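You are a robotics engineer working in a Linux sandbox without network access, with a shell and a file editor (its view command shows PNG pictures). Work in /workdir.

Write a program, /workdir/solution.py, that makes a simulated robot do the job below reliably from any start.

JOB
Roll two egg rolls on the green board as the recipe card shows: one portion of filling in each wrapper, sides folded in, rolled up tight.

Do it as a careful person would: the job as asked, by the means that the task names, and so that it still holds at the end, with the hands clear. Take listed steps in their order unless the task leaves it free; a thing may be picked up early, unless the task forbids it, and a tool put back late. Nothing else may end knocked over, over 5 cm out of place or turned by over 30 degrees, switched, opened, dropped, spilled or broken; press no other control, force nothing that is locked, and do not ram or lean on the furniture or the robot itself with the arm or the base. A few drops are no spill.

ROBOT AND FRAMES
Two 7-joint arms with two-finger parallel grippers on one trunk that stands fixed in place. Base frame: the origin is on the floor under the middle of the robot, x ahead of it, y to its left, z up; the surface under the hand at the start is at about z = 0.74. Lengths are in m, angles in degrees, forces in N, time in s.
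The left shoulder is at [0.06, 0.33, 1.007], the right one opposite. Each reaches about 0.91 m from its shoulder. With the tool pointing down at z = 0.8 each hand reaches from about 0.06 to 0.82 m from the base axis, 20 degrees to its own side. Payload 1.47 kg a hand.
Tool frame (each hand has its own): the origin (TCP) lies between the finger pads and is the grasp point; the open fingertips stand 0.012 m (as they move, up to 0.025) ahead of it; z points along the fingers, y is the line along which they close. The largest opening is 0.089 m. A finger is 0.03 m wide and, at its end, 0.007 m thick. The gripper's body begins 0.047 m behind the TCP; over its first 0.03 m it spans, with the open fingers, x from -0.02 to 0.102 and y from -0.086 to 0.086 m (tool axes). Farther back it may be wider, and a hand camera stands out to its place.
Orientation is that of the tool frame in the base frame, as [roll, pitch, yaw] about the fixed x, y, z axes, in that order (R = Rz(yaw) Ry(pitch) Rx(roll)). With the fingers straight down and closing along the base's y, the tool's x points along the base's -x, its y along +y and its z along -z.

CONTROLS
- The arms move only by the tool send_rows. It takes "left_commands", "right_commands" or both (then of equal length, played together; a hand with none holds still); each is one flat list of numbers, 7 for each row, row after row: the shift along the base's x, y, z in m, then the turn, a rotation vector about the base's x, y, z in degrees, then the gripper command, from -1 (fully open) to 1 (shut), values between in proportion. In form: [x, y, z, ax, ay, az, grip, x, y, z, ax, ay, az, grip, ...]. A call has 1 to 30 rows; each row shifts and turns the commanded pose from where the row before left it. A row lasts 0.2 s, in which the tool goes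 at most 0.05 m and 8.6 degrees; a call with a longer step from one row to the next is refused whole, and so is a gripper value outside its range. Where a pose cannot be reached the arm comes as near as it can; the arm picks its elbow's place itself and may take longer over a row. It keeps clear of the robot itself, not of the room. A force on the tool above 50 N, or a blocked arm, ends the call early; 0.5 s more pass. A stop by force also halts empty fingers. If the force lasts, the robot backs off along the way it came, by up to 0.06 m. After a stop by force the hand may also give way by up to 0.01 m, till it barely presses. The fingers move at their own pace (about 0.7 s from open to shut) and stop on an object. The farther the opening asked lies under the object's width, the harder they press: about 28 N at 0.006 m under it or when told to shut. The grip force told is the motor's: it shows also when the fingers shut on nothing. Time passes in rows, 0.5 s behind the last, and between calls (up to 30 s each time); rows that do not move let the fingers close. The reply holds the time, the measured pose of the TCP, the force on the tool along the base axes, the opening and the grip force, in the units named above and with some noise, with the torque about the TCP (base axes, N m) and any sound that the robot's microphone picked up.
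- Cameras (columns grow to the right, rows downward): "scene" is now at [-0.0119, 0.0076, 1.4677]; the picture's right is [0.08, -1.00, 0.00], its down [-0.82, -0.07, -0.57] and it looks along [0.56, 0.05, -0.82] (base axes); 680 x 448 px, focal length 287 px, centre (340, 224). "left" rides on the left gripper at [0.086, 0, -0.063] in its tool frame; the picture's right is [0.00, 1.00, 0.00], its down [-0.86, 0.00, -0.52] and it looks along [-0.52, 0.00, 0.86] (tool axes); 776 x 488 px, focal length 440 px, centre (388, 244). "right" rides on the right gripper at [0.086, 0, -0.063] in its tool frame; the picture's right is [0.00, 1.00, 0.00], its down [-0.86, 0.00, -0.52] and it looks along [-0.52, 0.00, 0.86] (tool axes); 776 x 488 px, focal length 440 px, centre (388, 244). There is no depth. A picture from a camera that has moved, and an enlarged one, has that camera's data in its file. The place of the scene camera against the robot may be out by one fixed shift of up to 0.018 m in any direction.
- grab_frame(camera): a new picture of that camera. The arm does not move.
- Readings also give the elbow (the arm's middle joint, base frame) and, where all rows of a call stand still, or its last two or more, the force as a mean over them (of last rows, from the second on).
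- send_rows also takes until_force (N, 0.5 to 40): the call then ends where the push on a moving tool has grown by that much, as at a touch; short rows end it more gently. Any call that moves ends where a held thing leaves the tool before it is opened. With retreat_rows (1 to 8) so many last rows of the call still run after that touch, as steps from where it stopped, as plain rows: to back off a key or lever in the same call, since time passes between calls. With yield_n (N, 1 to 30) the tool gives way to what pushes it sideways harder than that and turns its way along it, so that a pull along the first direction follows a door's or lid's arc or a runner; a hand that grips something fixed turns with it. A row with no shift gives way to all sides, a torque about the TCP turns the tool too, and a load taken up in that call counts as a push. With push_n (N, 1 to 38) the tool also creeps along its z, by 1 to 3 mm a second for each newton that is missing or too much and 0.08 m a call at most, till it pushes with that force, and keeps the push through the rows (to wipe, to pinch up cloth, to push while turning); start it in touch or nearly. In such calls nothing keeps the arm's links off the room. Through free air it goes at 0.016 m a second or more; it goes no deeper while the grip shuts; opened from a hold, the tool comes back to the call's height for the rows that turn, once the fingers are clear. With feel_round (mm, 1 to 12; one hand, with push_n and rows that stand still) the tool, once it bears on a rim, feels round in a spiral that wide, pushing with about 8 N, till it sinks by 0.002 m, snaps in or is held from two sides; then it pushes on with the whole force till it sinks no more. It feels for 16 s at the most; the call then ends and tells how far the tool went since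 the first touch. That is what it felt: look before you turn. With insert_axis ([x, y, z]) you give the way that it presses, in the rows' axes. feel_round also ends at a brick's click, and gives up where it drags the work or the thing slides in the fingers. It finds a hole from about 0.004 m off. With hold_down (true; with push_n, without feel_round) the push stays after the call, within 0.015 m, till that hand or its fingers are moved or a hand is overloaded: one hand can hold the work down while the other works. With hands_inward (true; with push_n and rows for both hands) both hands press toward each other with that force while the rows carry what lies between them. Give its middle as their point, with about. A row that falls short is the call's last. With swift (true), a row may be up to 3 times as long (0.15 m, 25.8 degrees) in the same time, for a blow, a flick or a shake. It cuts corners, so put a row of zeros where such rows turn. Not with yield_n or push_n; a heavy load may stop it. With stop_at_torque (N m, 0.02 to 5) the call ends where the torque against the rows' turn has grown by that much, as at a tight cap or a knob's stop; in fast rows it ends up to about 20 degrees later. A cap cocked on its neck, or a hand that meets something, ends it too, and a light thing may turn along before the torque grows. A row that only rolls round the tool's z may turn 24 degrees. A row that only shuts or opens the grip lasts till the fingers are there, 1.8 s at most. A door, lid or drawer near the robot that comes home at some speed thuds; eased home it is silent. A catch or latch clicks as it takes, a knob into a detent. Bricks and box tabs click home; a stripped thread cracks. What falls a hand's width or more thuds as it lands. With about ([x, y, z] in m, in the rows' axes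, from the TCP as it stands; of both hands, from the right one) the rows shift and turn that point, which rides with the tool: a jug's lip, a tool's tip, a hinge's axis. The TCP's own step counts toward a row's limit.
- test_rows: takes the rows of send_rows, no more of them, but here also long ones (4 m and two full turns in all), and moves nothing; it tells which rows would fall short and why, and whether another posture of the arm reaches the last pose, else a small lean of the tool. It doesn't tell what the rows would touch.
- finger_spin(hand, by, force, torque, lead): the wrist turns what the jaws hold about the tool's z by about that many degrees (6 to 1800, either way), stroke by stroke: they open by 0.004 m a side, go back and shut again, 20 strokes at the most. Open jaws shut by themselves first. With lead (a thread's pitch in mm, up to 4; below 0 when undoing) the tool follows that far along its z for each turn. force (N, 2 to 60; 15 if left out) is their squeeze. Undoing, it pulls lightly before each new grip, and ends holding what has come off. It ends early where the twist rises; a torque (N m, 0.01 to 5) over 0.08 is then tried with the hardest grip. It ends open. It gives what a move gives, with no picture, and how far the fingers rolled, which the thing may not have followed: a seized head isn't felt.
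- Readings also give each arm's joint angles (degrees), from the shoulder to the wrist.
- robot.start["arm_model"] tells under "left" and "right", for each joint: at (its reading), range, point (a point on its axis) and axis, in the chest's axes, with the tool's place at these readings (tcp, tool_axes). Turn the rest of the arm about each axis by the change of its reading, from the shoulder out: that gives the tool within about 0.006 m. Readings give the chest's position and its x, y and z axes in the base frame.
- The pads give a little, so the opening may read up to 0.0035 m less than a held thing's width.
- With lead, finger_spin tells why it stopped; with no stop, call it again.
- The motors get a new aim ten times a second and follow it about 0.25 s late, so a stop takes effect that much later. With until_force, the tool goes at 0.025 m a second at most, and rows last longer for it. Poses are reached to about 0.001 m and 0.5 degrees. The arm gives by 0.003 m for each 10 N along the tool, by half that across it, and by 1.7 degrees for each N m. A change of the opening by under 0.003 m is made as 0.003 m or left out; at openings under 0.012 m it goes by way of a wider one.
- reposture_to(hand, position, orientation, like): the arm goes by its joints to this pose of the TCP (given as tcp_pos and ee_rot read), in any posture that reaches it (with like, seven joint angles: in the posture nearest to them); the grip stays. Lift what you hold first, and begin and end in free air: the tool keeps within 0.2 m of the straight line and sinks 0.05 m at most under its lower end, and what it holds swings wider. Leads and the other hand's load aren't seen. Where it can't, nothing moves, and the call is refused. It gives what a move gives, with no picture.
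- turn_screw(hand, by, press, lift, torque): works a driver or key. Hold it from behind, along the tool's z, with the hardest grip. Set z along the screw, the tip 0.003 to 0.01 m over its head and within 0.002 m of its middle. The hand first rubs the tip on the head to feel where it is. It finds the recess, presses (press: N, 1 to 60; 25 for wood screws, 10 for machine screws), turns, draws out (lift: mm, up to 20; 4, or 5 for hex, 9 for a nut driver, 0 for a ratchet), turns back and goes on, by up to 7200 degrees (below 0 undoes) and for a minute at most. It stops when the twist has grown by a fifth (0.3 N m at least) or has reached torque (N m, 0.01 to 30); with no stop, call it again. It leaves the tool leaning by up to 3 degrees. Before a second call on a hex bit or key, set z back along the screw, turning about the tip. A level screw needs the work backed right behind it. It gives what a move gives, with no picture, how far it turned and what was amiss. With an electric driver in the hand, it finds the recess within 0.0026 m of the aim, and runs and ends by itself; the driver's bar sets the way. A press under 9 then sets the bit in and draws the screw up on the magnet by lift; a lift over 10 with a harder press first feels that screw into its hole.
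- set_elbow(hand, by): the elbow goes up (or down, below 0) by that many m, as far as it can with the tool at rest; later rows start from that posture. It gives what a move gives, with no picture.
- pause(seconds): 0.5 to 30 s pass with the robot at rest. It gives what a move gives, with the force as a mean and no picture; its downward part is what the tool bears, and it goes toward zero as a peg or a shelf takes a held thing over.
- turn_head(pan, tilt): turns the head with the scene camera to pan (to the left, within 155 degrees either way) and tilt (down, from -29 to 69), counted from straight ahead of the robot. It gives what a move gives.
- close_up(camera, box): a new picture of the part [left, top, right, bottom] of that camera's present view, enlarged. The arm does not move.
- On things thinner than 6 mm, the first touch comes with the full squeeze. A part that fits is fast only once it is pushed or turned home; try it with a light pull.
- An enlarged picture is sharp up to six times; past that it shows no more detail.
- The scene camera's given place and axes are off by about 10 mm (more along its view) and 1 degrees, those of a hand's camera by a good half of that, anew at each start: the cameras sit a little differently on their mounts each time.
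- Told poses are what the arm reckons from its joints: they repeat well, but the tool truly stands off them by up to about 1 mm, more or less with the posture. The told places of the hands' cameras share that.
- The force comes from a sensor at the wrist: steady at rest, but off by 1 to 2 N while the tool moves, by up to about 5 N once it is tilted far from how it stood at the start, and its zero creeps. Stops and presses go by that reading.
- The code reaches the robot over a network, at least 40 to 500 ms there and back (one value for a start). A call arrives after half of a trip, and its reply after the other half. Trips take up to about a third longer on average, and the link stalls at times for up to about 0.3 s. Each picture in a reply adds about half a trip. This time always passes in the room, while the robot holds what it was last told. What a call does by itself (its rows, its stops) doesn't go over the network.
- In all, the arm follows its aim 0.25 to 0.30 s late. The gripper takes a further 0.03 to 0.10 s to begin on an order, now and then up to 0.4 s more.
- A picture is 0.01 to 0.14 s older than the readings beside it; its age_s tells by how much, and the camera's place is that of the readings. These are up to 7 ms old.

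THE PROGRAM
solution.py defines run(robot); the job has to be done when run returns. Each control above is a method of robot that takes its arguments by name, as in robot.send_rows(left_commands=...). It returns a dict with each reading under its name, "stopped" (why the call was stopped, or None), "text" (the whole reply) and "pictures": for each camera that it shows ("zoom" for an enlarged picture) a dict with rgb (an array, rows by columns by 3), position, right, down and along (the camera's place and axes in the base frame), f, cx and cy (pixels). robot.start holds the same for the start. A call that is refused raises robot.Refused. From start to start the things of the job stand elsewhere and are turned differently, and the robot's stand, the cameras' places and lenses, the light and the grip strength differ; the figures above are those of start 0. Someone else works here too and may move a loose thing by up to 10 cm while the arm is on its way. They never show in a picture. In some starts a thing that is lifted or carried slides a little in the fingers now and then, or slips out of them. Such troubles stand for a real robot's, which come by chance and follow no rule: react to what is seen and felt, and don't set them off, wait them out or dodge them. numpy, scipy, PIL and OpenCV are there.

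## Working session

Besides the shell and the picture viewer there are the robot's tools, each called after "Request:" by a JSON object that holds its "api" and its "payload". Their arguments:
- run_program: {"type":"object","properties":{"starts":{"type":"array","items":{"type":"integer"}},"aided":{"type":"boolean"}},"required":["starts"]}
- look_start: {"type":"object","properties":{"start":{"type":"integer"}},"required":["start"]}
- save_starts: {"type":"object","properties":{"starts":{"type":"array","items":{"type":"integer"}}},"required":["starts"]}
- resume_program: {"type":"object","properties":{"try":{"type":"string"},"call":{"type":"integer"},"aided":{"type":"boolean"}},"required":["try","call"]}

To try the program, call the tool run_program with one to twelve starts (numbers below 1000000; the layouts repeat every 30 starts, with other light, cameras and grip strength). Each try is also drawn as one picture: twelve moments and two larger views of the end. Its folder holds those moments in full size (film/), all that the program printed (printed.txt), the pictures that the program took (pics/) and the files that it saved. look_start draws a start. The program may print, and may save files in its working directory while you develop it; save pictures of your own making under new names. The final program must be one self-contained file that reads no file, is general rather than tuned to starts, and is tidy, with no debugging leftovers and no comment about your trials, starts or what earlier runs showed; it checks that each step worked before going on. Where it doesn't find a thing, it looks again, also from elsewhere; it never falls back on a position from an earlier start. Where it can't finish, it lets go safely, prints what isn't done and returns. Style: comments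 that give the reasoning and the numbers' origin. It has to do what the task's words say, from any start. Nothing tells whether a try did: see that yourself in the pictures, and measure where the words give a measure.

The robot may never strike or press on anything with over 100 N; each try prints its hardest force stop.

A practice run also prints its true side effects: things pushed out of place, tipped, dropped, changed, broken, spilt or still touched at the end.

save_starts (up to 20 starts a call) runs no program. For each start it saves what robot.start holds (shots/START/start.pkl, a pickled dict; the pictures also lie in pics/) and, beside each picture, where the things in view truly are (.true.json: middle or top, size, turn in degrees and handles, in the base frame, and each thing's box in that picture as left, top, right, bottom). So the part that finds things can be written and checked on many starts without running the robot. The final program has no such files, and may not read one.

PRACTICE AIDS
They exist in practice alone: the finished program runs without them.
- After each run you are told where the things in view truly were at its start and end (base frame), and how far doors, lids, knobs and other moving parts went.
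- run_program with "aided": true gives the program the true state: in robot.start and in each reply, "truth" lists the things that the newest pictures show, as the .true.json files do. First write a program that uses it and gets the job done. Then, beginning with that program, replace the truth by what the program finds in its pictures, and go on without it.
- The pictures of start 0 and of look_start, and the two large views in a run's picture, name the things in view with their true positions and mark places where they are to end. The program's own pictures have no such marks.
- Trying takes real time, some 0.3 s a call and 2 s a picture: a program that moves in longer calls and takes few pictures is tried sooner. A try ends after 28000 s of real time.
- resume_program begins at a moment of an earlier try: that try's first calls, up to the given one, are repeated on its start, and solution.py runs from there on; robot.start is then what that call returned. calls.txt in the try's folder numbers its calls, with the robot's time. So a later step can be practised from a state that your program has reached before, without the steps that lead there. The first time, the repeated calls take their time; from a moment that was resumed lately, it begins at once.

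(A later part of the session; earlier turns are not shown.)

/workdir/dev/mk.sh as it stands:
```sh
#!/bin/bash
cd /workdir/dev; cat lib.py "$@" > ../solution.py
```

```bash
cd /workdir/dev2; wc -l main.py; cat fin.sh mk.sh q.sh; sed -n 1,260p main.py
```

```text
1178 main.py
#!/bin/bash
cd /workdir/dev2; python3 - <<'PY'
s=open('main.py').read()
s=s.replace("    def note(self, what, **things):\n        pass\n\n","")
s=''.join(l for l in s.splitlines(True) if 'self.note(' not in l)
compile(s,'solution.py','exec')
open('../solution.py','w').write(s)
PY
#!/bin/bash
cd /workdir/dev2; cat main.py devlayer.py "$@" > ../solution.py; python3 -m pyflakes main.py 2>/dev/null; python3 -c "import ast;ast.parse(open('/workdir/solution.py').read())"
#!/bin/bash
python3 r.py "$@"; sed -i 's/round(0.02 \/ pace)/round(0.01 \/ pace)/; s/> 0.38 \* max/> 0.58 * max/; s/opening, force = 0.065, 12/opening, force = OF/' ../solution.py
"""Roll two egg rolls on the green board, by the four steps of the recipe card.

1. A filling is laid across each wrapper, near its front edge.
2. Each side of the wrapper is pinched up and folded to the middle, and the folds are pressed flat.
3. The hand is laid nearly level on the front of the packet and rolls it away from the robot, as a
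   plank rolls a log, stroke by stroke.
4. Short strokes go on till the seam lies underneath.

A hand camera looks after every step, and what it shows decides the next. Lengths are in m, angles
in degrees, forces in N.
"""
import itertools
import re

import cv2
import numpy as np
from scipy.optimize import least_squares
from scipy.spatial.transform import Rotation

UP = np.array([0.0, 0.0, 1.0])

# Sizes of the things. Two square wrappers lie side by side, evenly about the board's middle.
TABLE_Z = 0.74
BOARD_HALF = np.array([0.14, 0.265])
BOARD_THICK = 0.012
BOARD_Z = TABLE_Z + BOARD_THICK
DISH_Z = TABLE_Z + 0.005
SHEET = 0.215
SHEET_THICK = 0.002
SHEET_PITCH = 0.25
FILLING_HEIGHT = 0.023                      # it is 0.095 long and 0.029 wide

# Sizes that follow from them.
FRONT_GAP = 0.0265                          # front edge to filling's middle: a lip of 0.012 to tuck under
FOLDED_HALF = 0.055                         # sides that meet in the middle halve the wrapper's width
ROLL_RADIUS = 0.019                         # the filling's mean radius and three layers of wrapper
CLOSED = 0.06                               # a roll is 0.05 across, so one shorter than this has no tail
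STATIONS = np.arange(-0.09, 0.091, 0.01)    # where along a wrapper its sides are measured

# The robot.
WIDEST = 0.0888
FINGER_HALF = 0.015
CAMERA_IN_TOOL = np.array([0.086, 0.0, -0.063])
CAMERA_AXES = np.array([[0.0, 1.0, 0.0], [-0.86, 0.0, -0.52], [-0.52, 0.0, 0.86]])   # right, down, along
REACH = 0.68                                # level distance from the shoulder, fingers down, with some to spare
NEAREST_X = 0.29                            # any nearer, and a level hand's wrist comes up against the trunk
WRIST_BEHIND = 0.24                         # from the fingertips back to the wrist's joints
CLEAR_Z = BOARD_Z + 0.085                   # the tallest thing on the board, a standing flap, is 0.06 high
PARKED_POSTURE = [0, -45, -30, 140, -20, 80, -20]
LEVEL_POSTURE = [67, 10, 5, 145, -95, 70, 150]

# Fingers that come off soft dough also end a call with these words, though nothing was lost.
LET_GO = 'left the tool'


class GiveUp(Exception):
    """A step failed and there is no safe way to go on with it."""


# ---------------------------------------------------------------- geometry

def attitude(angles):
    """Tool orientation for (yaw, pitch, roll). All zero is fingers down; pitch -90 is fingers ahead."""
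    return Rotation.from_euler('ZYX', angles, degrees=True).as_matrix() @ np.diag([1.0, -1.0, -1.0])


def tip_ahead(opening):
    """How far the fingertips stand ahead of the TCP: they swing on links, from 0.012 (open) to 0.025."""
    sideways = 0.0355 - (WIDEST - opening) / 2
    return np.sqrt(0.055 ** 2 - sideways ** 2) - 0.030


def tcp_for(point, angles, opening, offset=0.0):
    """TCP that puts the middle of the fingertips (or a point offset along tool x) at point."""
    return point - attitude(angles) @ [offset, 0.0, tip_ahead(opening)]


def nearest_turn(angle, to, period):
    """The angle, give or take whole periods, that lies nearest to another."""
    return to + (angle - to + period / 2) % period - period / 2


def slope(x, y):
    """Median slope over all pairs, which ears and notches in an outline do not sway."""
    i, j = np.triu_indices(len(x), 1)
    return np.median((y[j] - y[i]) / (x[j] - x[i]))


class Frame:
    """A place and a heading: u runs the way of rolling, v to its left."""

    def __init__(self, origin, yaw):
        self.origin, self.yaw = np.array(origin, float), float(yaw)
        self.u = np.array([np.cos(np.radians(yaw)), np.sin(np.radians(yaw)), 0.0])
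        self.v = np.cross(UP, self.u)

    def at(self, u=0.0, v=0.0, z=0.0):
        return self.origin + np.multiply.outer(u, self.u) + np.multiply.outer(v, self.v) + z * UP

    def local(self, points):
        return (points - self.origin) @ np.stack([self.u, self.v], 1)

    def moved(self, u=0.0, v=0.0, turn=0.0, z=0.0):
        return Frame(self.at(u, v, z), self.yaw + turn)

    def carried(self, old, new):
        """This frame, had it gone along with one that went from old to new."""
        return new.moved(*old.local(self.origin), self.yaw - old.yaw, self.origin[2] - old.origin[2])

    def gap_to(self, other):
        return np.linalg.norm(self.local(other.origin))


HEAD_PLAN = Frame([0.52, 0.05, BOARD_Z], 0)   # the middle of all that the hands can reach


# ---------------------------------------------------------------- seeing

def morph(mask, operation, size):
    disc = cv2.getStructuringElement(cv2.MORPH_ELLIPSE, (size, size))
    return cv2.morphologyEx(mask.astype(np.uint8), operation, disc) > 0


def blobs(mask, least):
    """The connected parts of mask that have at least so many cells, largest first."""
    _, labels, stats, _ = cv2.connectedComponentsWithStats(mask.astype(np.uint8))
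    areas = stats[1:, cv2.CC_STAT_AREA]
    return [labels == i + 1 for i in np.argsort(-areas) if areas[i] >= least]


def hull(mask):
    """Mask of the convex hull round all but the specks of mask."""
    inside, parts = np.zeros(mask.shape, np.uint8), blobs(mask, 400)
    if parts:
        cells = np.argwhere(np.any(parts, axis=0))[:, ::-1]
        cv2.fillConvexPoly(inside, cv2.convexHull(cells.astype(np.int32)), 1)
    return inside > 0


class View:
    """A picture with its camera; mount is the camera's shift and turn off its told pose."""

    def __init__(self, picture, mount=np.zeros(6)):
        self.picture = picture
        told = np.array([picture['right'], picture['down'], picture['along']]).T
        self.eye = np.array(picture['position']) + told @ mount[:3]
        self.axes = told @ Rotation.from_rotvec(mount[3:]).as_matrix()
        self.focal, self.centre = picture['f'], np.array([picture['cx'], picture['cy']]) - 0.5

    def shift(self, old, new):
        """Take the camera along with a frame that goes from old to new."""
        self.eye = Frame(self.eye, 0).carried(old, new).origin
        self.axes = Rotation.from_euler('z', new.yaw - old.yaw, degrees=True).as_matrix() @ self.axes

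    def pixels(self, points):
        local = (points - self.eye) @ self.axes
        return self.centre + self.focal * local[..., :2] / np.maximum(local[..., 2:], 1e-3)

    def ground(self, pixels, z):
        """Where the pixels' rays meet the level z."""
        rays = np.c_[(pixels - self.centre) / self.focal, np.ones(len(pixels))] @ self.axes.T
        return self.eye + rays * (z - self.eye[2]) / rays[:, 2:]


class Plan:
    """A view redrawn from above on the level of a frame, in cells of 1 mm: rows along u, columns along v."""

    def __init__(self, view, frame, half):
        self.frame, self.half = frame, np.array(half)
        self.u, self.v = np.meshgrid(*[np.arange(-h, h, 0.001) for h in half], indexing='ij')
        pixels = view.pixels(frame.at(self.u, self.v)).astype(np.float32)
        rgb = cv2.remap(np.array(view.picture['rgb'], np.float32), pixels, None, cv2.INTER_LINEAR)
        red, green, blue = np.log(cv2.GaussianBlur(rgb, (0, 0), 0.8) + 4).transpose(2, 0, 1)
        # Colour ratios hold in light and shade. ln(R/G) and ln(G/B) are about 0.1 and 0.2 on a wrapper,
        # 0.3 and 0.5 on the table's wood; ln(R/G) is -0.5 on the board.
        self.hue = np.dstack([red - green, green - blue])
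        self.board = (red - green < -0.2) & (green - blue > -0.15)
        self.wood = red - blue > 0.6
        # The fingers are nearly black, as is all outside the picture.
        self.lit = green > np.log(48)
        # Pink: red over green, less the yellowness that wrapper and wood have too.
        self.pink = red - green - 0.6 * (green - blue)

    def metres(self, cells):
        return np.asarray(cells) * 0.001 - self.half

    def rectangle(self, mask):
        """Frame (u along the short side, heading ahead) and sides of the least box round mask."""
        corners = self.metres(cv2.boxPoints(cv2.minAreaRect(np.argwhere(mask).astype(np.float32))))
        sides = sorted([corners[1] - corners[0], corners[2] - corners[1]], key=np.linalg.norm)
        turn = nearest_turn(np.degrees(np.arctan2(sides[0][1], sides[0][0])), 0, 180)
        return self.frame.moved(*corners.mean(0), turn), np.linalg.norm(sides, axis=1)

    def dough(self):
        """Mask of the wrapper nearest the plan's middle, or None. Even rolled up it covers 5000 cells."""
        over_board = hull(self.board)
        pieces = blobs(morph(over_board & self.lit & ~self.board, cv2.MORPH_OPEN, 5), 3000)
        if not pieces:
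            return None
        piece = min(pieces, key=lambda piece: np.hypot(self.u[piece].mean(), self.v[piece].mean()))
        # What hangs over the board's edge is told from the wood by the hue of the rest.
        alike = np.linalg.norm(self.hue - np.median(self.hue[piece], axis=0), axis=2) < 0.13
        grown = blobs(piece | morph(piece | (alike & self.lit & ~over_board), cv2.MORPH_OPEN, 7), 3000)
        return max(grown, key=lambda blob: (blob & piece).sum())

    def pink_mask(self):
        """Cells that are pinker than what lies around them (a filling: by 0.1 to 0.3), and by how much."""
        smooth = cv2.GaussianBlur(np.where(self.lit, np.maximum(self.pink, -0.05), 0), (0, 0), 1.5)
        levels = np.clip((smooth + 0.1) * 500, 0, 255).astype(np.uint8)
        # A median over three times the filling's width gives the ground, whatever the colour cast.
        excess = (levels.astype(float) - cv2.medianBlur(levels, 91)) / 500
        # Closing bridges the shreds of green and white in the meat.
        return morph((excess > 0.07) & self.lit, cv2.MORPH_CLOSE, 11), excess

    def fillings(self):
        """Frames of all pink things of a filling's size, v along their length."""
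        mask, excess = self.pink_mask()
        found = []
        for blob in blobs(morph(mask, cv2.MORPH_OPEN, 5), 1000):
            frame, (width, length) = self.rectangle(blob)
            if 0.018 < width < 0.045 and 0.075 < length < 0.115 and np.percentile(excess[blob], 85) > 0.12:
                found.append(frame)
        return found


def sheet_outline(view, guess):
    """First fit of a flat wrapper near guess and the pixels where it borders on the board, or None."""
    plan = Plan(view, guess.moved(z=SHEET_THICK / 2), (0.2, 0.2))
    sheet = plan.dough()
    # The picture may cut a part off, and a camera that sits 0.05 off along its view errs by 40 % in area.
    if sheet is None or not 0.5 < sheet.sum() * 1e-6 / SHEET ** 2 < 1.5:
        return None
    frame, _ = plan.rectangle(sheet)
    border = (sheet & morph(plan.board, cv2.MORPH_DILATE, 3)) | (plan.board & morph(sheet, cv2.MORPH_DILATE, 3))
    pixels = view.pixels(plan.frame.at(*plan.metres(np.argwhere(border)[::4]).T))
    return Frame(frame.at(z=-SHEET_THICK / 2), nearest_turn(frame.yaw, guess.yaw, 90)), pixels


def fit_square(views, outlines, start, mount=None):
    """Fit the wrapper's square to its outline in some views, and the camera's mount if none is given.

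    Returns the frame, the mount and the typical miss.
    """
    # A hand camera sits off by some 5 mm, twice that along its view, and by 0.01 rad.
    spread = np.array([0.005, 0.005, 0.01, 0.01, 0.01, 0.01])

    def unpack(x):
        return start.moved(x[0], x[1], 100 * x[2]), x[3:] if mount is None else mount

    def misses(x):
        frame, camera = unpack(x)
        points = [View(view.picture, camera).ground(pixels, BOARD_Z + SHEET_THICK / 2)
                  for view, pixels in zip(views, outlines)]
        return np.abs(frame.local(np.vstack(points))).max(1) - SHEET / 2

    def costs(x):
        # Neighbouring pixels err alike, so all together count as 60 readings good to 1 mm. Far
        # misses count less.
        off = misses(x) / 0.001
        return np.r_[off / (1 + off ** 2) ** 0.25 * np.sqrt(60 / len(off)), unpack(x)[1] / spread]
```

```bash
cd /workdir/dev2; sed -n 260,620p main.py
```

```text
        return np.r_[off / (1 + off ** 2) ** 0.25 * np.sqrt(60 / len(off)), unpack(x)[1] / spread]

    best = least_squares(costs, np.zeros(9 if mount is None else 3), x_scale=0.01).x
    return (*unpack(best), np.percentile(np.abs(misses(best)), 75))


def side_gaps(view, sheet, side):
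    """The wrapper's frame, and how far out from its middle line one side (1 left, -1 right) lies at STATIONS.

    Folding drags the wrapper about, so the frame is taken anew from the far edge and the other side.
    """
    plan = Plan(view, sheet.moved(z=SHEET_THICK), (0.2, 0.2))
    mask = plan.dough()
    if mask is None:
        raise GiveUp('the wrapper is out of sight')
    u, v = plan.metres(np.argwhere(mask)).T
    this, other = [np.array([np.max(way * v[np.abs(u - a) < 0.003], initial=0) for a in STATIONS])
                   for way in (side, -side)]
    other_is_flat = np.median(other) > 0.085
    middle = side * ((SHEET / 2 if other_is_flat else FOLDED_HALF) - other)
    turn = slope(STATIONS, middle)
    shift = np.median(middle - turn * STATIONS)
    far = np.median([np.max(u[np.abs(v - shift - b) < 0.003], initial=0) for b in (-0.03, 0, 0.03)])
    return sheet.moved(far - SHEET / 2, shift, np.degrees(turn)), this - side * (shift + turn * STATIONS)


class Packet:
    """A folded or part-rolled wrapper as seen from above, found from a guess at its frame and length.

    frame: at the middle of its near end, heading along it. length: from there to the far edge.
    width: across the filling. tail_off: v of the far edge's middle. pink: (u, v) of bare filling.
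    """

    def __init__(self, view, frame, length):
        # Each pass redraws the view square to the heading that the last one found.
        for _ in range(3):
            # The outline that counts is that of the roll, at about the filling's middle height.
            plan = Plan(view, frame.moved(u=length / 2, z=0.015), (0.2, 0.16))
            mask = plan.dough()
            if mask is None:
                raise GiveUp('the wrapper is out of sight')
            cells = np.argwhere(mask)
            u, v = plan.metres(cells).T
            if view.pixels(plan.frame.at(u, v))[:, 1].max() > len(view.picture['rgb']) - 4:
                raise GiveUp('the wrapper is partly out of sight')
            head = v[u < np.percentile(u, 0.5) + 0.05]
            middle = (head.min() + head.max()) / 2
            # The ends of the roll are ragged, so near and far edge are taken from the middle 0.07.
            columns = np.unique(cells[np.abs(v - middle) < 0.035, 1])[::2]
            if len(columns) < 20:
                raise GiveUp('the wrapper is out of shape')
            first = mask[:, columns].argmax(0)
            last = len(mask) - 1 - mask[::-1, columns].argmax(0)
            # A long packet shows its heading best by its centre line, a short one by its near edge.
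            rows = np.arange(int(np.median(first)) + 10, int(np.median(last)) - 10, 2)
            if len(rows) > 80:
                turn = slope(rows, np.array([np.flatnonzero(mask[row]).mean() for row in rows]))
            else:
                turn = -slope(columns, first)
            near, far = np.median([first, last], axis=1) * 0.001 - plan.half[0]
            # The far edge lies on the board, so it is sighted down to that level.
            edge = view.ground(view.pixels(plan.frame.at(far, middle))[None], BOARD_Z + 2 * SHEET_THICK)[0]
            frame = plan.frame.moved(near, middle, np.degrees(np.arctan(turn)), z=-0.015)
            length = frame.local(edge)[0]
        self.frame, self.length = frame, length
        self.width = head.max() - head.min()
        self.tail_off = np.mean(v[u > far - 0.02]) - middle
        spots = blobs(plan.pink_mask()[0] & mask, 400)
        self.pink = frame.local(plan.frame.at(*plan.metres(np.argwhere(spots[0])).T)) if spots else None

    @property
    def core(self):
        """u of the filling's middle. Its far face shows at first; later it is a radius from the near end."""
        if self.pink is not None:
            return np.percentile(self.pink[:, 0], 95) - 0.012
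        return 0.028 if self.length > 0.135 else 0.024

    def corners(self):
        return [self.frame.at(u, v) for u in (0, self.length) for v in (-self.width / 2, self.width / 2)]


# ---------------------------------------------------------------- moving

class Hand:
    """One arm with its camera."""

    def __init__(self, robot, side):
        self.robot, self.side, self.reading = robot, side, robot.start
        self.sign = 1 if side == 'left' else -1
        self.shoulder = np.array(robot.start['chest position']) + robot.start['arm_model'][side]['point'][0]
        # The last joint is at mid range at yaw 0, which the left hand nears from below and the
        # right from above.
        self.angles = np.array([nearest_turn(self.read('ee_rot')[2], -180 * self.sign, 360), 0.0, 0.0])
        self.opening = WIDEST
        self.mount = np.zeros(6)
        self.parked = self.level = False

    def read(self, name):
        return np.array(self.reading[f'{self.side}_{name}'])

    @property
    def pos(self):
        return self.read('tcp_pos')

    @property
    def rot(self):
        return Rotation.from_euler('xyz', self.read('ee_rot'), degrees=True).as_matrix()

    @property
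    def tip(self):
        return self.pos + self.rot[:, 2] * tip_ahead(self.read('width'))

    @property
    def height(self):
        """How high over the board the lower corners of the fingertips stand, with the hand level."""
        return (self.tip - FINGER_HALF * self.rot[:, 0])[2] - BOARD_Z

    def reaches(self, point):
        return 0.2 < np.linalg.norm((point - self.shoulder)[:2]) < REACH

    def turn_to(self, angles):
        return np.degrees(Rotation.from_matrix(attitude(angles) @ self.rot.T).magnitude())

    def send(self, steps, **options):
        """Play steps (shift, turn, opening); returns why they were stopped, or None."""
        self.parked = False
        rows = [[*shift, *turn, np.clip(1 - 2 * opening / WIDEST, -1, 1)] for shift, turn, opening in steps]
        self.opening = steps[-1][2]
        for first in range(0, len(rows), 30):
            commands = np.ravel(rows[first:first + 30]).tolist()
            try:
                self.reading = self.robot.send_rows(**{f'{self.side}_commands': commands}, **options)
            except self.robot.Refused as refusal:
                raise GiveUp(f'the {self.side} arm refused a move: {refusal}') from None
            if self.reading['stopped']:
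                return self.reading['stopped']
        return None

    def steps_through(self, poses, start=None):
        """Steps through poses (TCP, angles, opening), from start or else the present pose."""
        steps = []
        pos, rot = (self.pos, self.rot) if start is None else (start[0], attitude(start[1]))
        for target, angles, opening in poses:
            turn = Rotation.from_matrix(attitude(angles) @ rot.T).as_rotvec(degrees=True)
            steps.append((target - pos, turn, opening))
            pos, rot = target, attitude(angles)
        return steps

    def follow(self, route):
        """Go along the legs (TCP, angles, opening, metres a row) that route() gives; a stop asks it anew."""
        for _ in range(5):
            turned = Rotation.from_matrix(self.rot @ attitude((0, 0, 0))).as_euler('ZYX', degrees=True)
            turned[0] = nearest_turn(turned[0], self.angles[0], 360)
            self.angles = turned
            poses = [(self.pos, turned, self.opening)]
            for *end, step in route():
                start = poses[-1]
                # A row may turn by 8.6 degrees, and the fingers go 0.025 in its time.
                count = int(max(np.linalg.norm(end[0] - start[0]) / step, np.linalg.norm(end[1] - start[1]) / 7.5,
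                                abs(end[2] - start[2]) / 0.015)) + 1
                # Later legs begin with a row at rest, which keeps the lagging arm from cutting corners.
                poses += [tuple(a + (b - a) * t for a, b in zip(start, end))
                          for t in np.linspace(0, 1, count + 1)[len(poses) == 1:]]
            stopped = self.send(self.steps_through(poses[1:]))
            target, angles, _ = poses[-1]
            self.angles = min((pose[1] for pose in poses), key=self.turn_to)
            if stopped and LET_GO not in stopped:
                raise GiveUp(f'the {self.side} arm met something: {stopped}')
            if not stopped and np.linalg.norm(target - self.pos) < 0.004 and self.turn_to(angles) < 3:
                self.angles = angles
                return
        raise GiveUp(f'the {self.side} arm does not reach {np.round(target, 3)}')

    def move(self, target, angles=None, opening=None, step=0.04):
        """Go straight to a pose; what is left out stays as it is."""
        leg = (target, np.array(self.angles if angles is None else angles, float),
               self.opening if opening is None else opening, step)
        self.follow(lambda: [leg])

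    def grip(self, *openings):
        """Stand still and go through these openings, one a row."""
        self.send([(np.zeros(3), np.zeros(3), opening) for opening in openings])

    def touch(self, depth, force):
        """Sink by depth at the most, till the push grows by force; tells whether it did."""
        floor = self.pos[2] - depth
        for _ in range(3):
            depth = self.pos[2] - floor
            # A stop takes effect a row late, so the rows are short: 2 mm.
            count = max(int(np.ceil(depth / 0.002)), 1)
            stopped = self.send([(-UP * depth / count, np.zeros(3), self.opening)] * count, until_force=force)
            if not stopped or LET_GO not in stopped:
                break
        return stopped is not None

    def press(self, force, shift=np.zeros(3), turn=0.0, rows=3, opening=None):
        """Shift and turn (about the vertical) in so many rows while pushing straight down."""
        openings = np.linspace(self.opening, self.opening if opening is None else opening, rows + 1)[1:]
        self.push_through([(shift / rows, UP * turn / rows, width) for width in openings], force)
        self.angles = self.angles + [turn, 0, 0]

    def push_through(self, steps, force):
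        """Play steps while pushing straight down; after a harmless stop, go on with the next row."""
        while steps:
            stopped = self.send(steps[:30], push_n=float(force), insert_axis=[0, 0, -1])
            if stopped and LET_GO not in stopped:
                raise GiveUp(f'the {self.side} arm met something: {stopped}')
            row = re.search(r'row (\d+)', stopped or '')
            steps = steps[max(int(row[1]), 1) if row else 30:]

    def travel(self, target, angles, opening=WIDEST, safe_z=TABLE_Z + 0.11):
        """Up, across and down, so that the fingers clear all that lies on the table."""
        angles = np.array(angles, float)
        if (angles[1] < -45) != self.level:
            self.change_posture()

        def route():
            legs = []
            if np.linalg.norm((target - self.pos)[:2]) > 0.004 or self.turn_to(angles) > 3:
                if self.pos[2] < safe_z - 0.005:
                    legs.append((np.r_[self.pos[:2], safe_z], self.angles, self.opening, 0.03))
                legs.append((np.r_[target[:2], max(target[2], safe_z)], angles, opening, 0.04))
            return legs + [(target, angles, opening, 0.02)]

        self.follow(route)

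    def change_posture(self):
        """Go from fingers down to fingers ahead or back, in the free room in front of the robot."""
        porch, ahead = np.array([0.35, 0.0, TABLE_Z + 0.21]), np.array([0.0, -72.0, 0.0])
        self.travel(porch, ahead if self.level else (0, 0, 0), safe_z=TABLE_Z + 0.15)
        if self.level:
            self.move(porch, (0, 0, 0))
        # Left to itself the arm would hang its wrist into the table or swing its elbow back into the
        # head's mast. The level posture has both on top, and rows keep them there.
        elif not self.reposture(porch, ahead, LEVEL_POSTURE):
            self.move(porch, ahead)
        self.level = not self.level

    def reposture(self, target, angles, joints):
        """Go by the joints to a pose, in the posture nearest to joints; tells whether it could."""
        orientation = Rotation.from_matrix(attitude(angles)).as_euler('xyz', degrees=True)
        try:
            self.reading = self.robot.reposture_to(hand=self.side, position=target.tolist(),
                                                   orientation=orientation.tolist(), like=joints)
        except self.robot.Refused:
            return False
        self.angles = np.array(angles, float)
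        return True

    def park(self):
        """Go out of the head's view and the other arm's way."""
        if self.parked:
            return
        # Things are only ever held low over the table, so this is the place to let go of them.
        if self.opening < 0.04:
            self.grip(0.045, 0.045)
        place = np.array([0.27, 0.53 * self.sign, TABLE_Z + 0.28])
        try:
            self.travel(place, (0, 0, 0), safe_z=TABLE_Z + 0.17)
        except GiveUp:
            if not self.reposture(place, (0, 0, 0), PARKED_POSTURE):
                raise
        self.parked, self.level = True, False

    def look(self, eye=None, angles=None):
        """A view from here, or with the camera at eye."""
        if eye is not None:
            self.travel(eye - attitude(angles) @ (CAMERA_IN_TOOL + self.mount[:3] @ CAMERA_AXES), angles)
        return View(self.robot.grab_frame(camera=self.side)['pictures'][self.side], self.mount)

    def look_at_sheet(self, frame, yaw=None):
        """A view from 0.3 over frame, which takes in a whole wrapper between and beyond the fingers."""
        yaw = frame.yaw if yaw is None else yaw
        return self.look(Frame(frame.origin, yaw).at(u=0.06, z=0.3), (yaw, -15, 0))


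# ---------------------------------------------------------------- the job

class Cook:
    """The recipe. Wrapper 0 is the right one, wrapper 1 the left."""

    def __init__(self, robot):
        self.robot = robot
        self.hands = [Hand(robot, 'left'), Hand(robot, 'right')]
        self.board = None
        self.table = HEAD_PLAN  # where the head's plan truly lies
        self.sheets = {}        # frames of the flat wrappers
        self.placed = {}        # fillings that lie where they belong
        self.leads = []         # places where other fillings were seen
        self.searches = itertools.cycle([(self.overview, 0), (self.survey, -0.02), (self.survey, 0.1),
                                         (self.overview, 1), (self.overview, 2), (self.overview, 3)])
        self.packets = {}       # the folded wrappers as last seen
        self.index = 0          # the wrapper being folded or rolled

    def note(self, what, **things):
        pass

    def use(self, hand):
        """One hand works at a time; the other is parked."""
        for other in self.hands:
            if other is not hand:
                other.park()
        return hand

    def nearest_hand(self, point):
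        return min(self.hands, key=lambda hand: np.linalg.norm(point - hand.shoulder))

    # -- finding the board and the wrappers

    def head_view(self, aim):
        """A view from the head, turned one of four ways (0: as it stands), with both hands out of the way."""
        self.use(None)
        if aim:
            self.robot.turn_head(pan=(0, -25, 25)[aim - 1], tilt=52)
        view = View(self.robot.grab_frame(camera='scene')['pictures']['scene'])
        view.shift(HEAD_PLAN, self.table)
        return view

    def overview(self, aim):
        """Plan of the table from the head."""
        return Plan(self.head_view(aim), HEAD_PLAN, (0.42, 0.65))

    def survey(self, ahead):
        """Plan, from the right hand, of the table beyond the board's right end."""
        spot = self.board.moved(ahead, -0.4)
        return Plan(self.use(self.hands[1]).look_at_sheet(spot), spot, (0.25, 0.3))

    def find_board(self, wanted):
        """Find the board with the head, and on it the flat wrappers that are wanted."""
        for plan in map(self.overview, range(4)):
            # Beside two wrappers of 46000 cells each, 56000 cells of the board show.
            for green in blobs(plan.board, 20000)[:1]:
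                board, size = plan.rectangle(green)
                patches = blobs(morph(hull(green) & ~green, cv2.MORPH_OPEN, 15), 30000)
                frames = [plan.rectangle(patch)[0] for patch in patches]
                sheets = {int(board.local(f.origin)[1] > 0): Frame(f.origin, nearest_turn(f.yaw, board.yaw, 90))
                          for f in frames}
                if np.abs(size / (2 * BOARD_HALF) - 1).max() < 0.15 and all(index in sheets for index in wanted):
                    self.board = board
                    self.sheets.update({index: sheets[index] for index in wanted})
                    self.leads = self.free_fillings(plan, board)
                    return
        raise GiveUp('the green board with its wrappers is not in sight')

    def check_board(self, view):
        """Find the board anew if a hand's view shows that someone has moved it."""
        plan = Plan(view, self.board, BOARD_HALF + 0.08)
        beyond = np.maximum(np.abs(plan.u) - BOARD_HALF[0], np.abs(plan.v) - BOARD_HALF[1])
        # Its side faces may show up to their height beyond its outline. 2000 cells more are a strip of 0.01.
        wrong = (plan.board & (beyond > BOARD_THICK)) | (plan.wood & ~hull(plan.board) & (beyond < -BOARD_THICK))
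        if (wrong & plan.lit).sum() > 2000:
            self.note('moved', old=self.board.origin, count=(wrong & plan.lit).sum())
            self.find_board([])
            self.note('moved', new=self.board.origin)

    def put_sheet(self, index, frame):
        """Take a wrapper's place from a hand camera. While it lies as at first, it gives the board's to 2 mm."""
        self.sheets[index] = frame
        board = frame.moved(v=(0.5 - index) * SHEET_PITCH)
        if board.gap_to(self.board) < 0.02:
            self.board = board
```

```bash
cd /workdir/dev2; sed -n 620,900p main.py
```

```text
            self.board = board

    def correct_head(self, told, true):
        """The head, which may be out by 0.05, has put at told what lies at true. Shift all that it sees."""
        self.table, self.board = self.table.carried(told, true), self.board.carried(told, true)
        self.sheets = {index: frame.carried(told, true) for index, frame in self.sheets.items()}
        self.leads = [frame.carried(told, true) for frame in self.leads]

    def calibrate(self, hand, index):
        """Find how the hand's camera sits: its error turns with the hand, and the wrapper does not."""
        guess = self.sheets[index]
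        for attempt in range(4):
            way = guess.origin - hand.shoulder
            bearing = np.degrees(np.arctan2(way[1], way[0]))
            views = [self.use(hand).look_at_sheet(guess, bearing + turn) for turn in (-75, 0, 75)]
            found = [sheet_outline(view, guess) for view in views]
            if all(found):
                frame, mount, miss = fit_square(views, [pixels for _, pixels in found], found[1][0])
                # A pixel spans 0.7 mm here.
                if miss < 0.0012:
                    hand.mount = mount
                    self.note('calibrated', hand=hand, frame=frame, miss=miss)
                    self.correct_head(self.sheets[index], frame)
                    self.put_sheet(index, frame)
                    return
            # The next views are aimed by these and by the head in turn.
            if any(found) and attempt % 2 == 0:
                guess = next(filter(None, found))[0]
            else:
                self.find_board([index])
                guess = self.sheets[index]
        raise GiveUp(f'the {hand.side} camera does not make out a wrapper')

    def view_sheet(self, hand, index):
        """A view of a wrapper that is not yet rolled."""
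        view = self.use(hand).look_at_sheet(self.sheets[index])
        self.check_board(view)
        return view

    def measure_sheet(self, hand, index):
        """Find a flat wrapper's place anew; returns the view."""
        for _ in range(3):
            view = self.view_sheet(hand, index)
            found = sheet_outline(view, self.sheets[index])
            if found:
                frame, _, miss = fit_square([view], [found[1]], found[0], hand.mount)
                if miss < 0.002:
                    self.put_sheet(index, frame)
                    self.note('sheet', frame=frame, miss=miss)
                    return view
            self.find_board([index])
        raise GiveUp('the wrapper does not lie flat and in sight')

    # -- step 1: filling near the front

    def floor_under(self, point):
        """Height of what a filling lies on there: a wrapper, or the dish."""
        return BOARD_Z + SHEET_THICK if (np.abs(self.board.local(point)) < BOARD_HALF).all() else DISH_Z

    def free_fillings(self, plan, near):
        """The fillings in a plan that are in reach and not yet in place, the nearest to a frame first."""
        found = [f for f in plan.fillings() if all(f.gap_to(other) > 0.05 for other in self.placed.values())
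                 and any(hand.reaches(f.origin) for hand in self.hands)]
        return sorted(found, key=near.gap_to)

    def next_lead(self):
        """A place where a filling was seen. With none left, the head and the right hand search in turn."""
        for _ in range(7):
            if self.leads:
                return self.leads.pop(0)
            search, where = next(self.searches)
            self.leads = self.free_fillings(search(where), self.board)
        raise GiveUp('no filling is in sight')

    def look_for_strays(self):
        """A filling is not where it should be: what the head sees now goes before the older leads."""
        seen = self.free_fillings(self.overview(0), self.board)
        self.leads = seen + [old for old in self.leads if all(old.gap_to(new) > 0.04 for new in seen)]

    @staticmethod
    def grip_angles(hand, frame):
        """Fingers across a filling; of the two ways round, that with the camera toward the other arm."""
        return nearest_turn(frame.yaw + 90, -60 * hand.sign, 180), 0, 0

    def hover(self, hand, filling):
        """Go over the filling nearest to this one's place; returns it as seen from there, or None."""
        self.use(hand)
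        for _ in range(3):
            floor = self.floor_under(filling.origin)
            hand.travel(np.r_[filling.origin[:2], floor + 0.11], self.grip_angles(hand, filling))
            below = Frame(np.r_[filling.origin[:2], floor + FILLING_HEIGHT / 2], filling.yaw)
            # The plan is wide enough for a filling that someone has moved by 0.1.
            found = self.free_fillings(Plan(hand.look(), below, (0.16, 0.16)), below)
            if not found:
                self.look_for_strays()
                break
            filling = found[0]
            self.note('filling', frame=filling)
            # Only from nearly straight above does the filling's own height not shift it.
            if filling.gap_to(below) < 0.03:
                return filling
            if not hand.reaches(filling.origin):
                self.leads.insert(0, filling)
                break
        return None

    def grasp(self, hand, filling, firmly):
        """Take the filling across its middle; tells whether the fingers feel it."""
        floor, angles = self.floor_under(filling.origin), self.grip_angles(hand, filling)
        # An opening of 0.048 leaves 0.01 a side, and fits between two fillings in the dish.
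        hand.move(tcp_for(filling.at(z=0.025), angles, 0.048), angles, 0.048)
        # The tips grow by 2 mm as they shut, so they stop 4 mm over the floor.
        if hand.touch(hand.tip[2] - floor - 0.004, 1.5):
            hand.move(hand.pos + 0.002 * UP)
        # If they stopped far higher, they stand on something.
        if hand.tip[2] < floor + 0.014:
            # A filling dents from 7 N on, and jaws that meet more than 3 N squeeze with 20 N. So they come
            # in by their least step of 3 mm, and aim 0.7 mm narrower each time till they just feel it.
            # The narrowest openings are for a filling that stands on edge.
            hand.grip(0.04, 0.036)
            for opening in np.arange(0.0267, 0.0205, -0.0007):
                hand.grip(opening + 0.0062, opening + 0.0031, opening)
                self.note('grip', hand=hand)
                # A hard squeeze eases off as the filling gives, so it is read again.
                if hand.read('grasp_force') > 4:
                    hand.grip(opening, opening)
                if hand.read('grasp_force') > (1.05 if firmly else 0.65):
                    return True
        hand.grip(0.045)
        return False

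    def carry(self, hand, filling, goal, firmly):
        """Take the filling to goal. It goes low, so that a slip does no harm; the next look shows one."""
        if self.grasp(hand, filling, firmly):
            over_floor = hand.tip[2] - self.floor_under(hand.tip)
            angles = np.array(self.grip_angles(hand, goal))
            down = tcp_for(goal.at(z=SHEET_THICK + over_floor + 0.0005), angles, hand.opening)
            # This just clears the dish's rim and another filling.
            high = down[2] + 0.032
            hand.follow(lambda: [(np.r_[hand.pos[:2], high], hand.angles, hand.opening, 0.015),
                                 (np.r_[down[:2], high], angles, hand.opening, 0.025)])
            hand.touch(hand.pos[2] - down[2], 2.5)
            hand.grip(0.032, 0.038, 0.045)
        hand.move(hand.pos + 0.06 * UP, step=0.02)

    def fetch(self, goal, viewer, firmly):
        """Follow the leads to a filling and carry it to goal, by way of the other wrapper if need be."""
        for _ in range(8):
            lead = self.next_lead()
            hand = min((hand for hand in self.hands if hand.reaches(lead.origin)),
                       key=lambda hand: (not hand.reaches(goal.origin), hand is not viewer))
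            filling = self.hover(hand, lead)
            if filling is None:
                continue
            # Should the carry fail, the filling is most likely still here.
            self.leads.insert(0, filling)
            if hand.reaches(goal.origin):
                self.carry(hand, filling, goal, firmly)
                return
            if self.placed:
                break
            # Only the other hand reaches the goal: set the filling down where both do.
            relay = goal.moved(v=hand.sign * SHEET_PITCH)
            self.carry(hand, filling, relay, firmly)
            self.leads.insert(0, relay)
        raise GiveUp('no filling can be brought to the wrapper')

    def fill(self, index):
        """See to it that one filling lies across the wrapper near its front; returns the last view."""
        def on_sheet(filling):
            return np.abs(self.sheets[index].local(filling.origin)).max() < SHEET / 2 + 0.02

        self.placed.pop(index, None)
        mended = 0
        for attempt in range(12):
            viewer = self.nearest_hand(self.sheets[index].origin)
            view = self.measure_sheet(viewer, index)
            goal = self.sheets[index].moved(u=FRONT_GAP - SHEET / 2)
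            plan = Plan(view, self.sheets[index].moved(z=SHEET_THICK + FILLING_HEIGHT / 2), (0.2, 0.2))
            lying = [f for f in self.free_fillings(plan, goal) if on_sheet(f)]
            if lying:
                self.leads = [f for f in self.leads if not on_sheet(f)]
                off, skew = goal.local(lying[0].origin), nearest_turn(lying[0].yaw - goal.yaw, 0, 180)
                self.note('placed', frame=lying[0], off=off, skew=skew)
                # The folds leave 7 mm at each end, and this slanting view errs by 3 mm. Each new grip
                # may dent the filling, so the bar drops.
                if max(*np.abs(off) / 0.005, abs(skew) / 4) < 1 + 0.3 * mended:
                    self.placed[index] = lying[0]
                    return view
                mended += 1
                self.leads = lying + self.leads
            elif attempt:
                self.look_for_strays()
            self.fetch(goal, viewer, firmly=attempt > 1 and not lying)
        raise GiveUp('the filling would not stay in its place')

    # -- step 2: fold both sides in

    def pinch_and_fold(self, hand, edge, side, gap, inside):
        """Fold in a side (1 left, -1 right) whose edge is at that frame, gap from the middle line.

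        One finger stands on the wrapper, by inside from the edge, the other on the board beside it. As
        they shut, the wrapper buckles up between them. Tells whether they held it.
        """
        out = side * edge.v
        opening = 0.034
        # Leaning by 2 degrees lifts the inner finger by about the wrapper's thickness.
        angles = np.array([edge.yaw, 0, -side * 2])
        hand.travel(tcp_for(edge.at(v=side * (opening / 2 - inside), z=0.008), angles, opening), angles, opening)
        hand.touch(0.012, 2)
        hand.press(4, rows=2)
        # The hand moves inward as it shuts, so that the inner finger stands still and holds the wrapper.
        hand.press(4, -out * (opening - 0.008) / 2, rows=4, opening=0.008)
        hand.press(4, rows=1, opening=0.0)
        self.note('pinch', hand=hand)
        # A doubled wrapper reads as 0.003, empty fingers as 0.
        held = hand.read('width') > 0.0015
        if held:
            # The edge goes over in an arc to 0.02 short of the middle line and 0.02 over the board, from
            # where it falls. The arc is lower than the flap is wide, so the wrapper is not lifted.
            start = hand.tip
            across = gap - 0.02 + (start - edge.origin) @ out
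            arc, whole = [], 0.8 * np.pi
            for part in np.arange(1, 11) / 10:
                inward = across * (1 - np.cos(part * whole)) / (1 - np.cos(whole))
                tip = start - out * inward + UP * 0.035 * np.sin(part * whole)
                leaning = angles + [0, 0, side * 25 * part]
                arc.append((tcp_for(tip, leaning, 0.01), leaning, 0.0))
            hand.send(hand.steps_through(arc))
            hand.angles = arc[-1][1]
        # Opening just a little and drawing back along the fingers leaves the flap as it lies.
        hand.grip(0.016, 0.016)
        hand.move(hand.pos - 0.04 * hand.rot[:, 2], step=0.014)
        return held

    def fold_side(self, hand, view, index, side):
        """Fold one side till it lies in along its whole length; returns the last view."""
        # Less than 0.017 of wrapper does not buckle; far more leaves a lip that springs back.
        inside = 0.0205
        for _ in range(6):
            sheet, gaps = side_gaps(view, self.sheets[index], side)
            self.sheets[index] = sheet
            still_open = STATIONS[gaps > FOLDED_HALF + 0.02]
            if len(still_open) < 2:
                return view
            # Held just beyond the filling, the flap comes over both that and the tail.
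            u = -0.04 if still_open[0] < -0.055 and still_open[-1] > -0.025 else np.median(still_open)
            beside = np.abs(STATIONS - u) < 0.035
            gap, flare = np.median(gaps[np.abs(STATIONS - u) < 0.015]), slope(STATIONS[beside], gaps[beside])
            edge = sheet.moved(u, side * gap, side * np.degrees(np.arctan(flare)))
            if not self.pinch_and_fold(hand, edge, side, gap, inside):
                inside += 0.002
            view = self.view_sheet(hand, index)
        raise GiveUp('a side would not stay folded in')

    def fold_sides(self, index):
        """Make sure of the filling, fold both sides over it and set the folds; returns the packet."""
        view = self.fill(index)
        hand = self.use(self.nearest_hand(self.sheets[index].origin))
        for side in (-1, 1):
            view = self.fold_side(hand, view, index, side)
        packet = self.packet_in(view, self.sheets[index].moved(u=-SHEET / 2), SHEET)
        # The flaps stand up over the filling and blur the near end; the far edge is sharp.
        packet.frame, packet.length = packet.frame.moved(u=packet.length - SHEET), SHEET
        # Open folds would be a step for the roll to climb. One finger presses beside each fold, in three
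        # places that leave little more than a finger's width between them.
        for u in (0.185, 0.143, 0.1):
            self.press_tail(hand, packet.frame.moved(u, packet.tail_off * u / SHEET), 0.085, 8)
        return packet

    def press_tail(self, hand, spot, opening, force):
        """Set both fingertips on the flat part of a packet. Leaning the hand adds 3 mm of reach a degree."""
        excess = np.linalg.norm((spot.origin - hand.shoulder)[:2]) - REACH
        angles = (spot.yaw, -np.clip(excess / 0.003, 0, 30), 0)
        hand.travel(tcp_for(spot.at(z=0.018), angles, opening), angles, opening, safe_z=CLEAR_Z)
        hand.touch(0.02, 2.5)
        hand.press(force)

    def packet_in(self, view, guess, length):
        packet = Packet(view, guess, length)
        self.note('packet', packet=packet)
```

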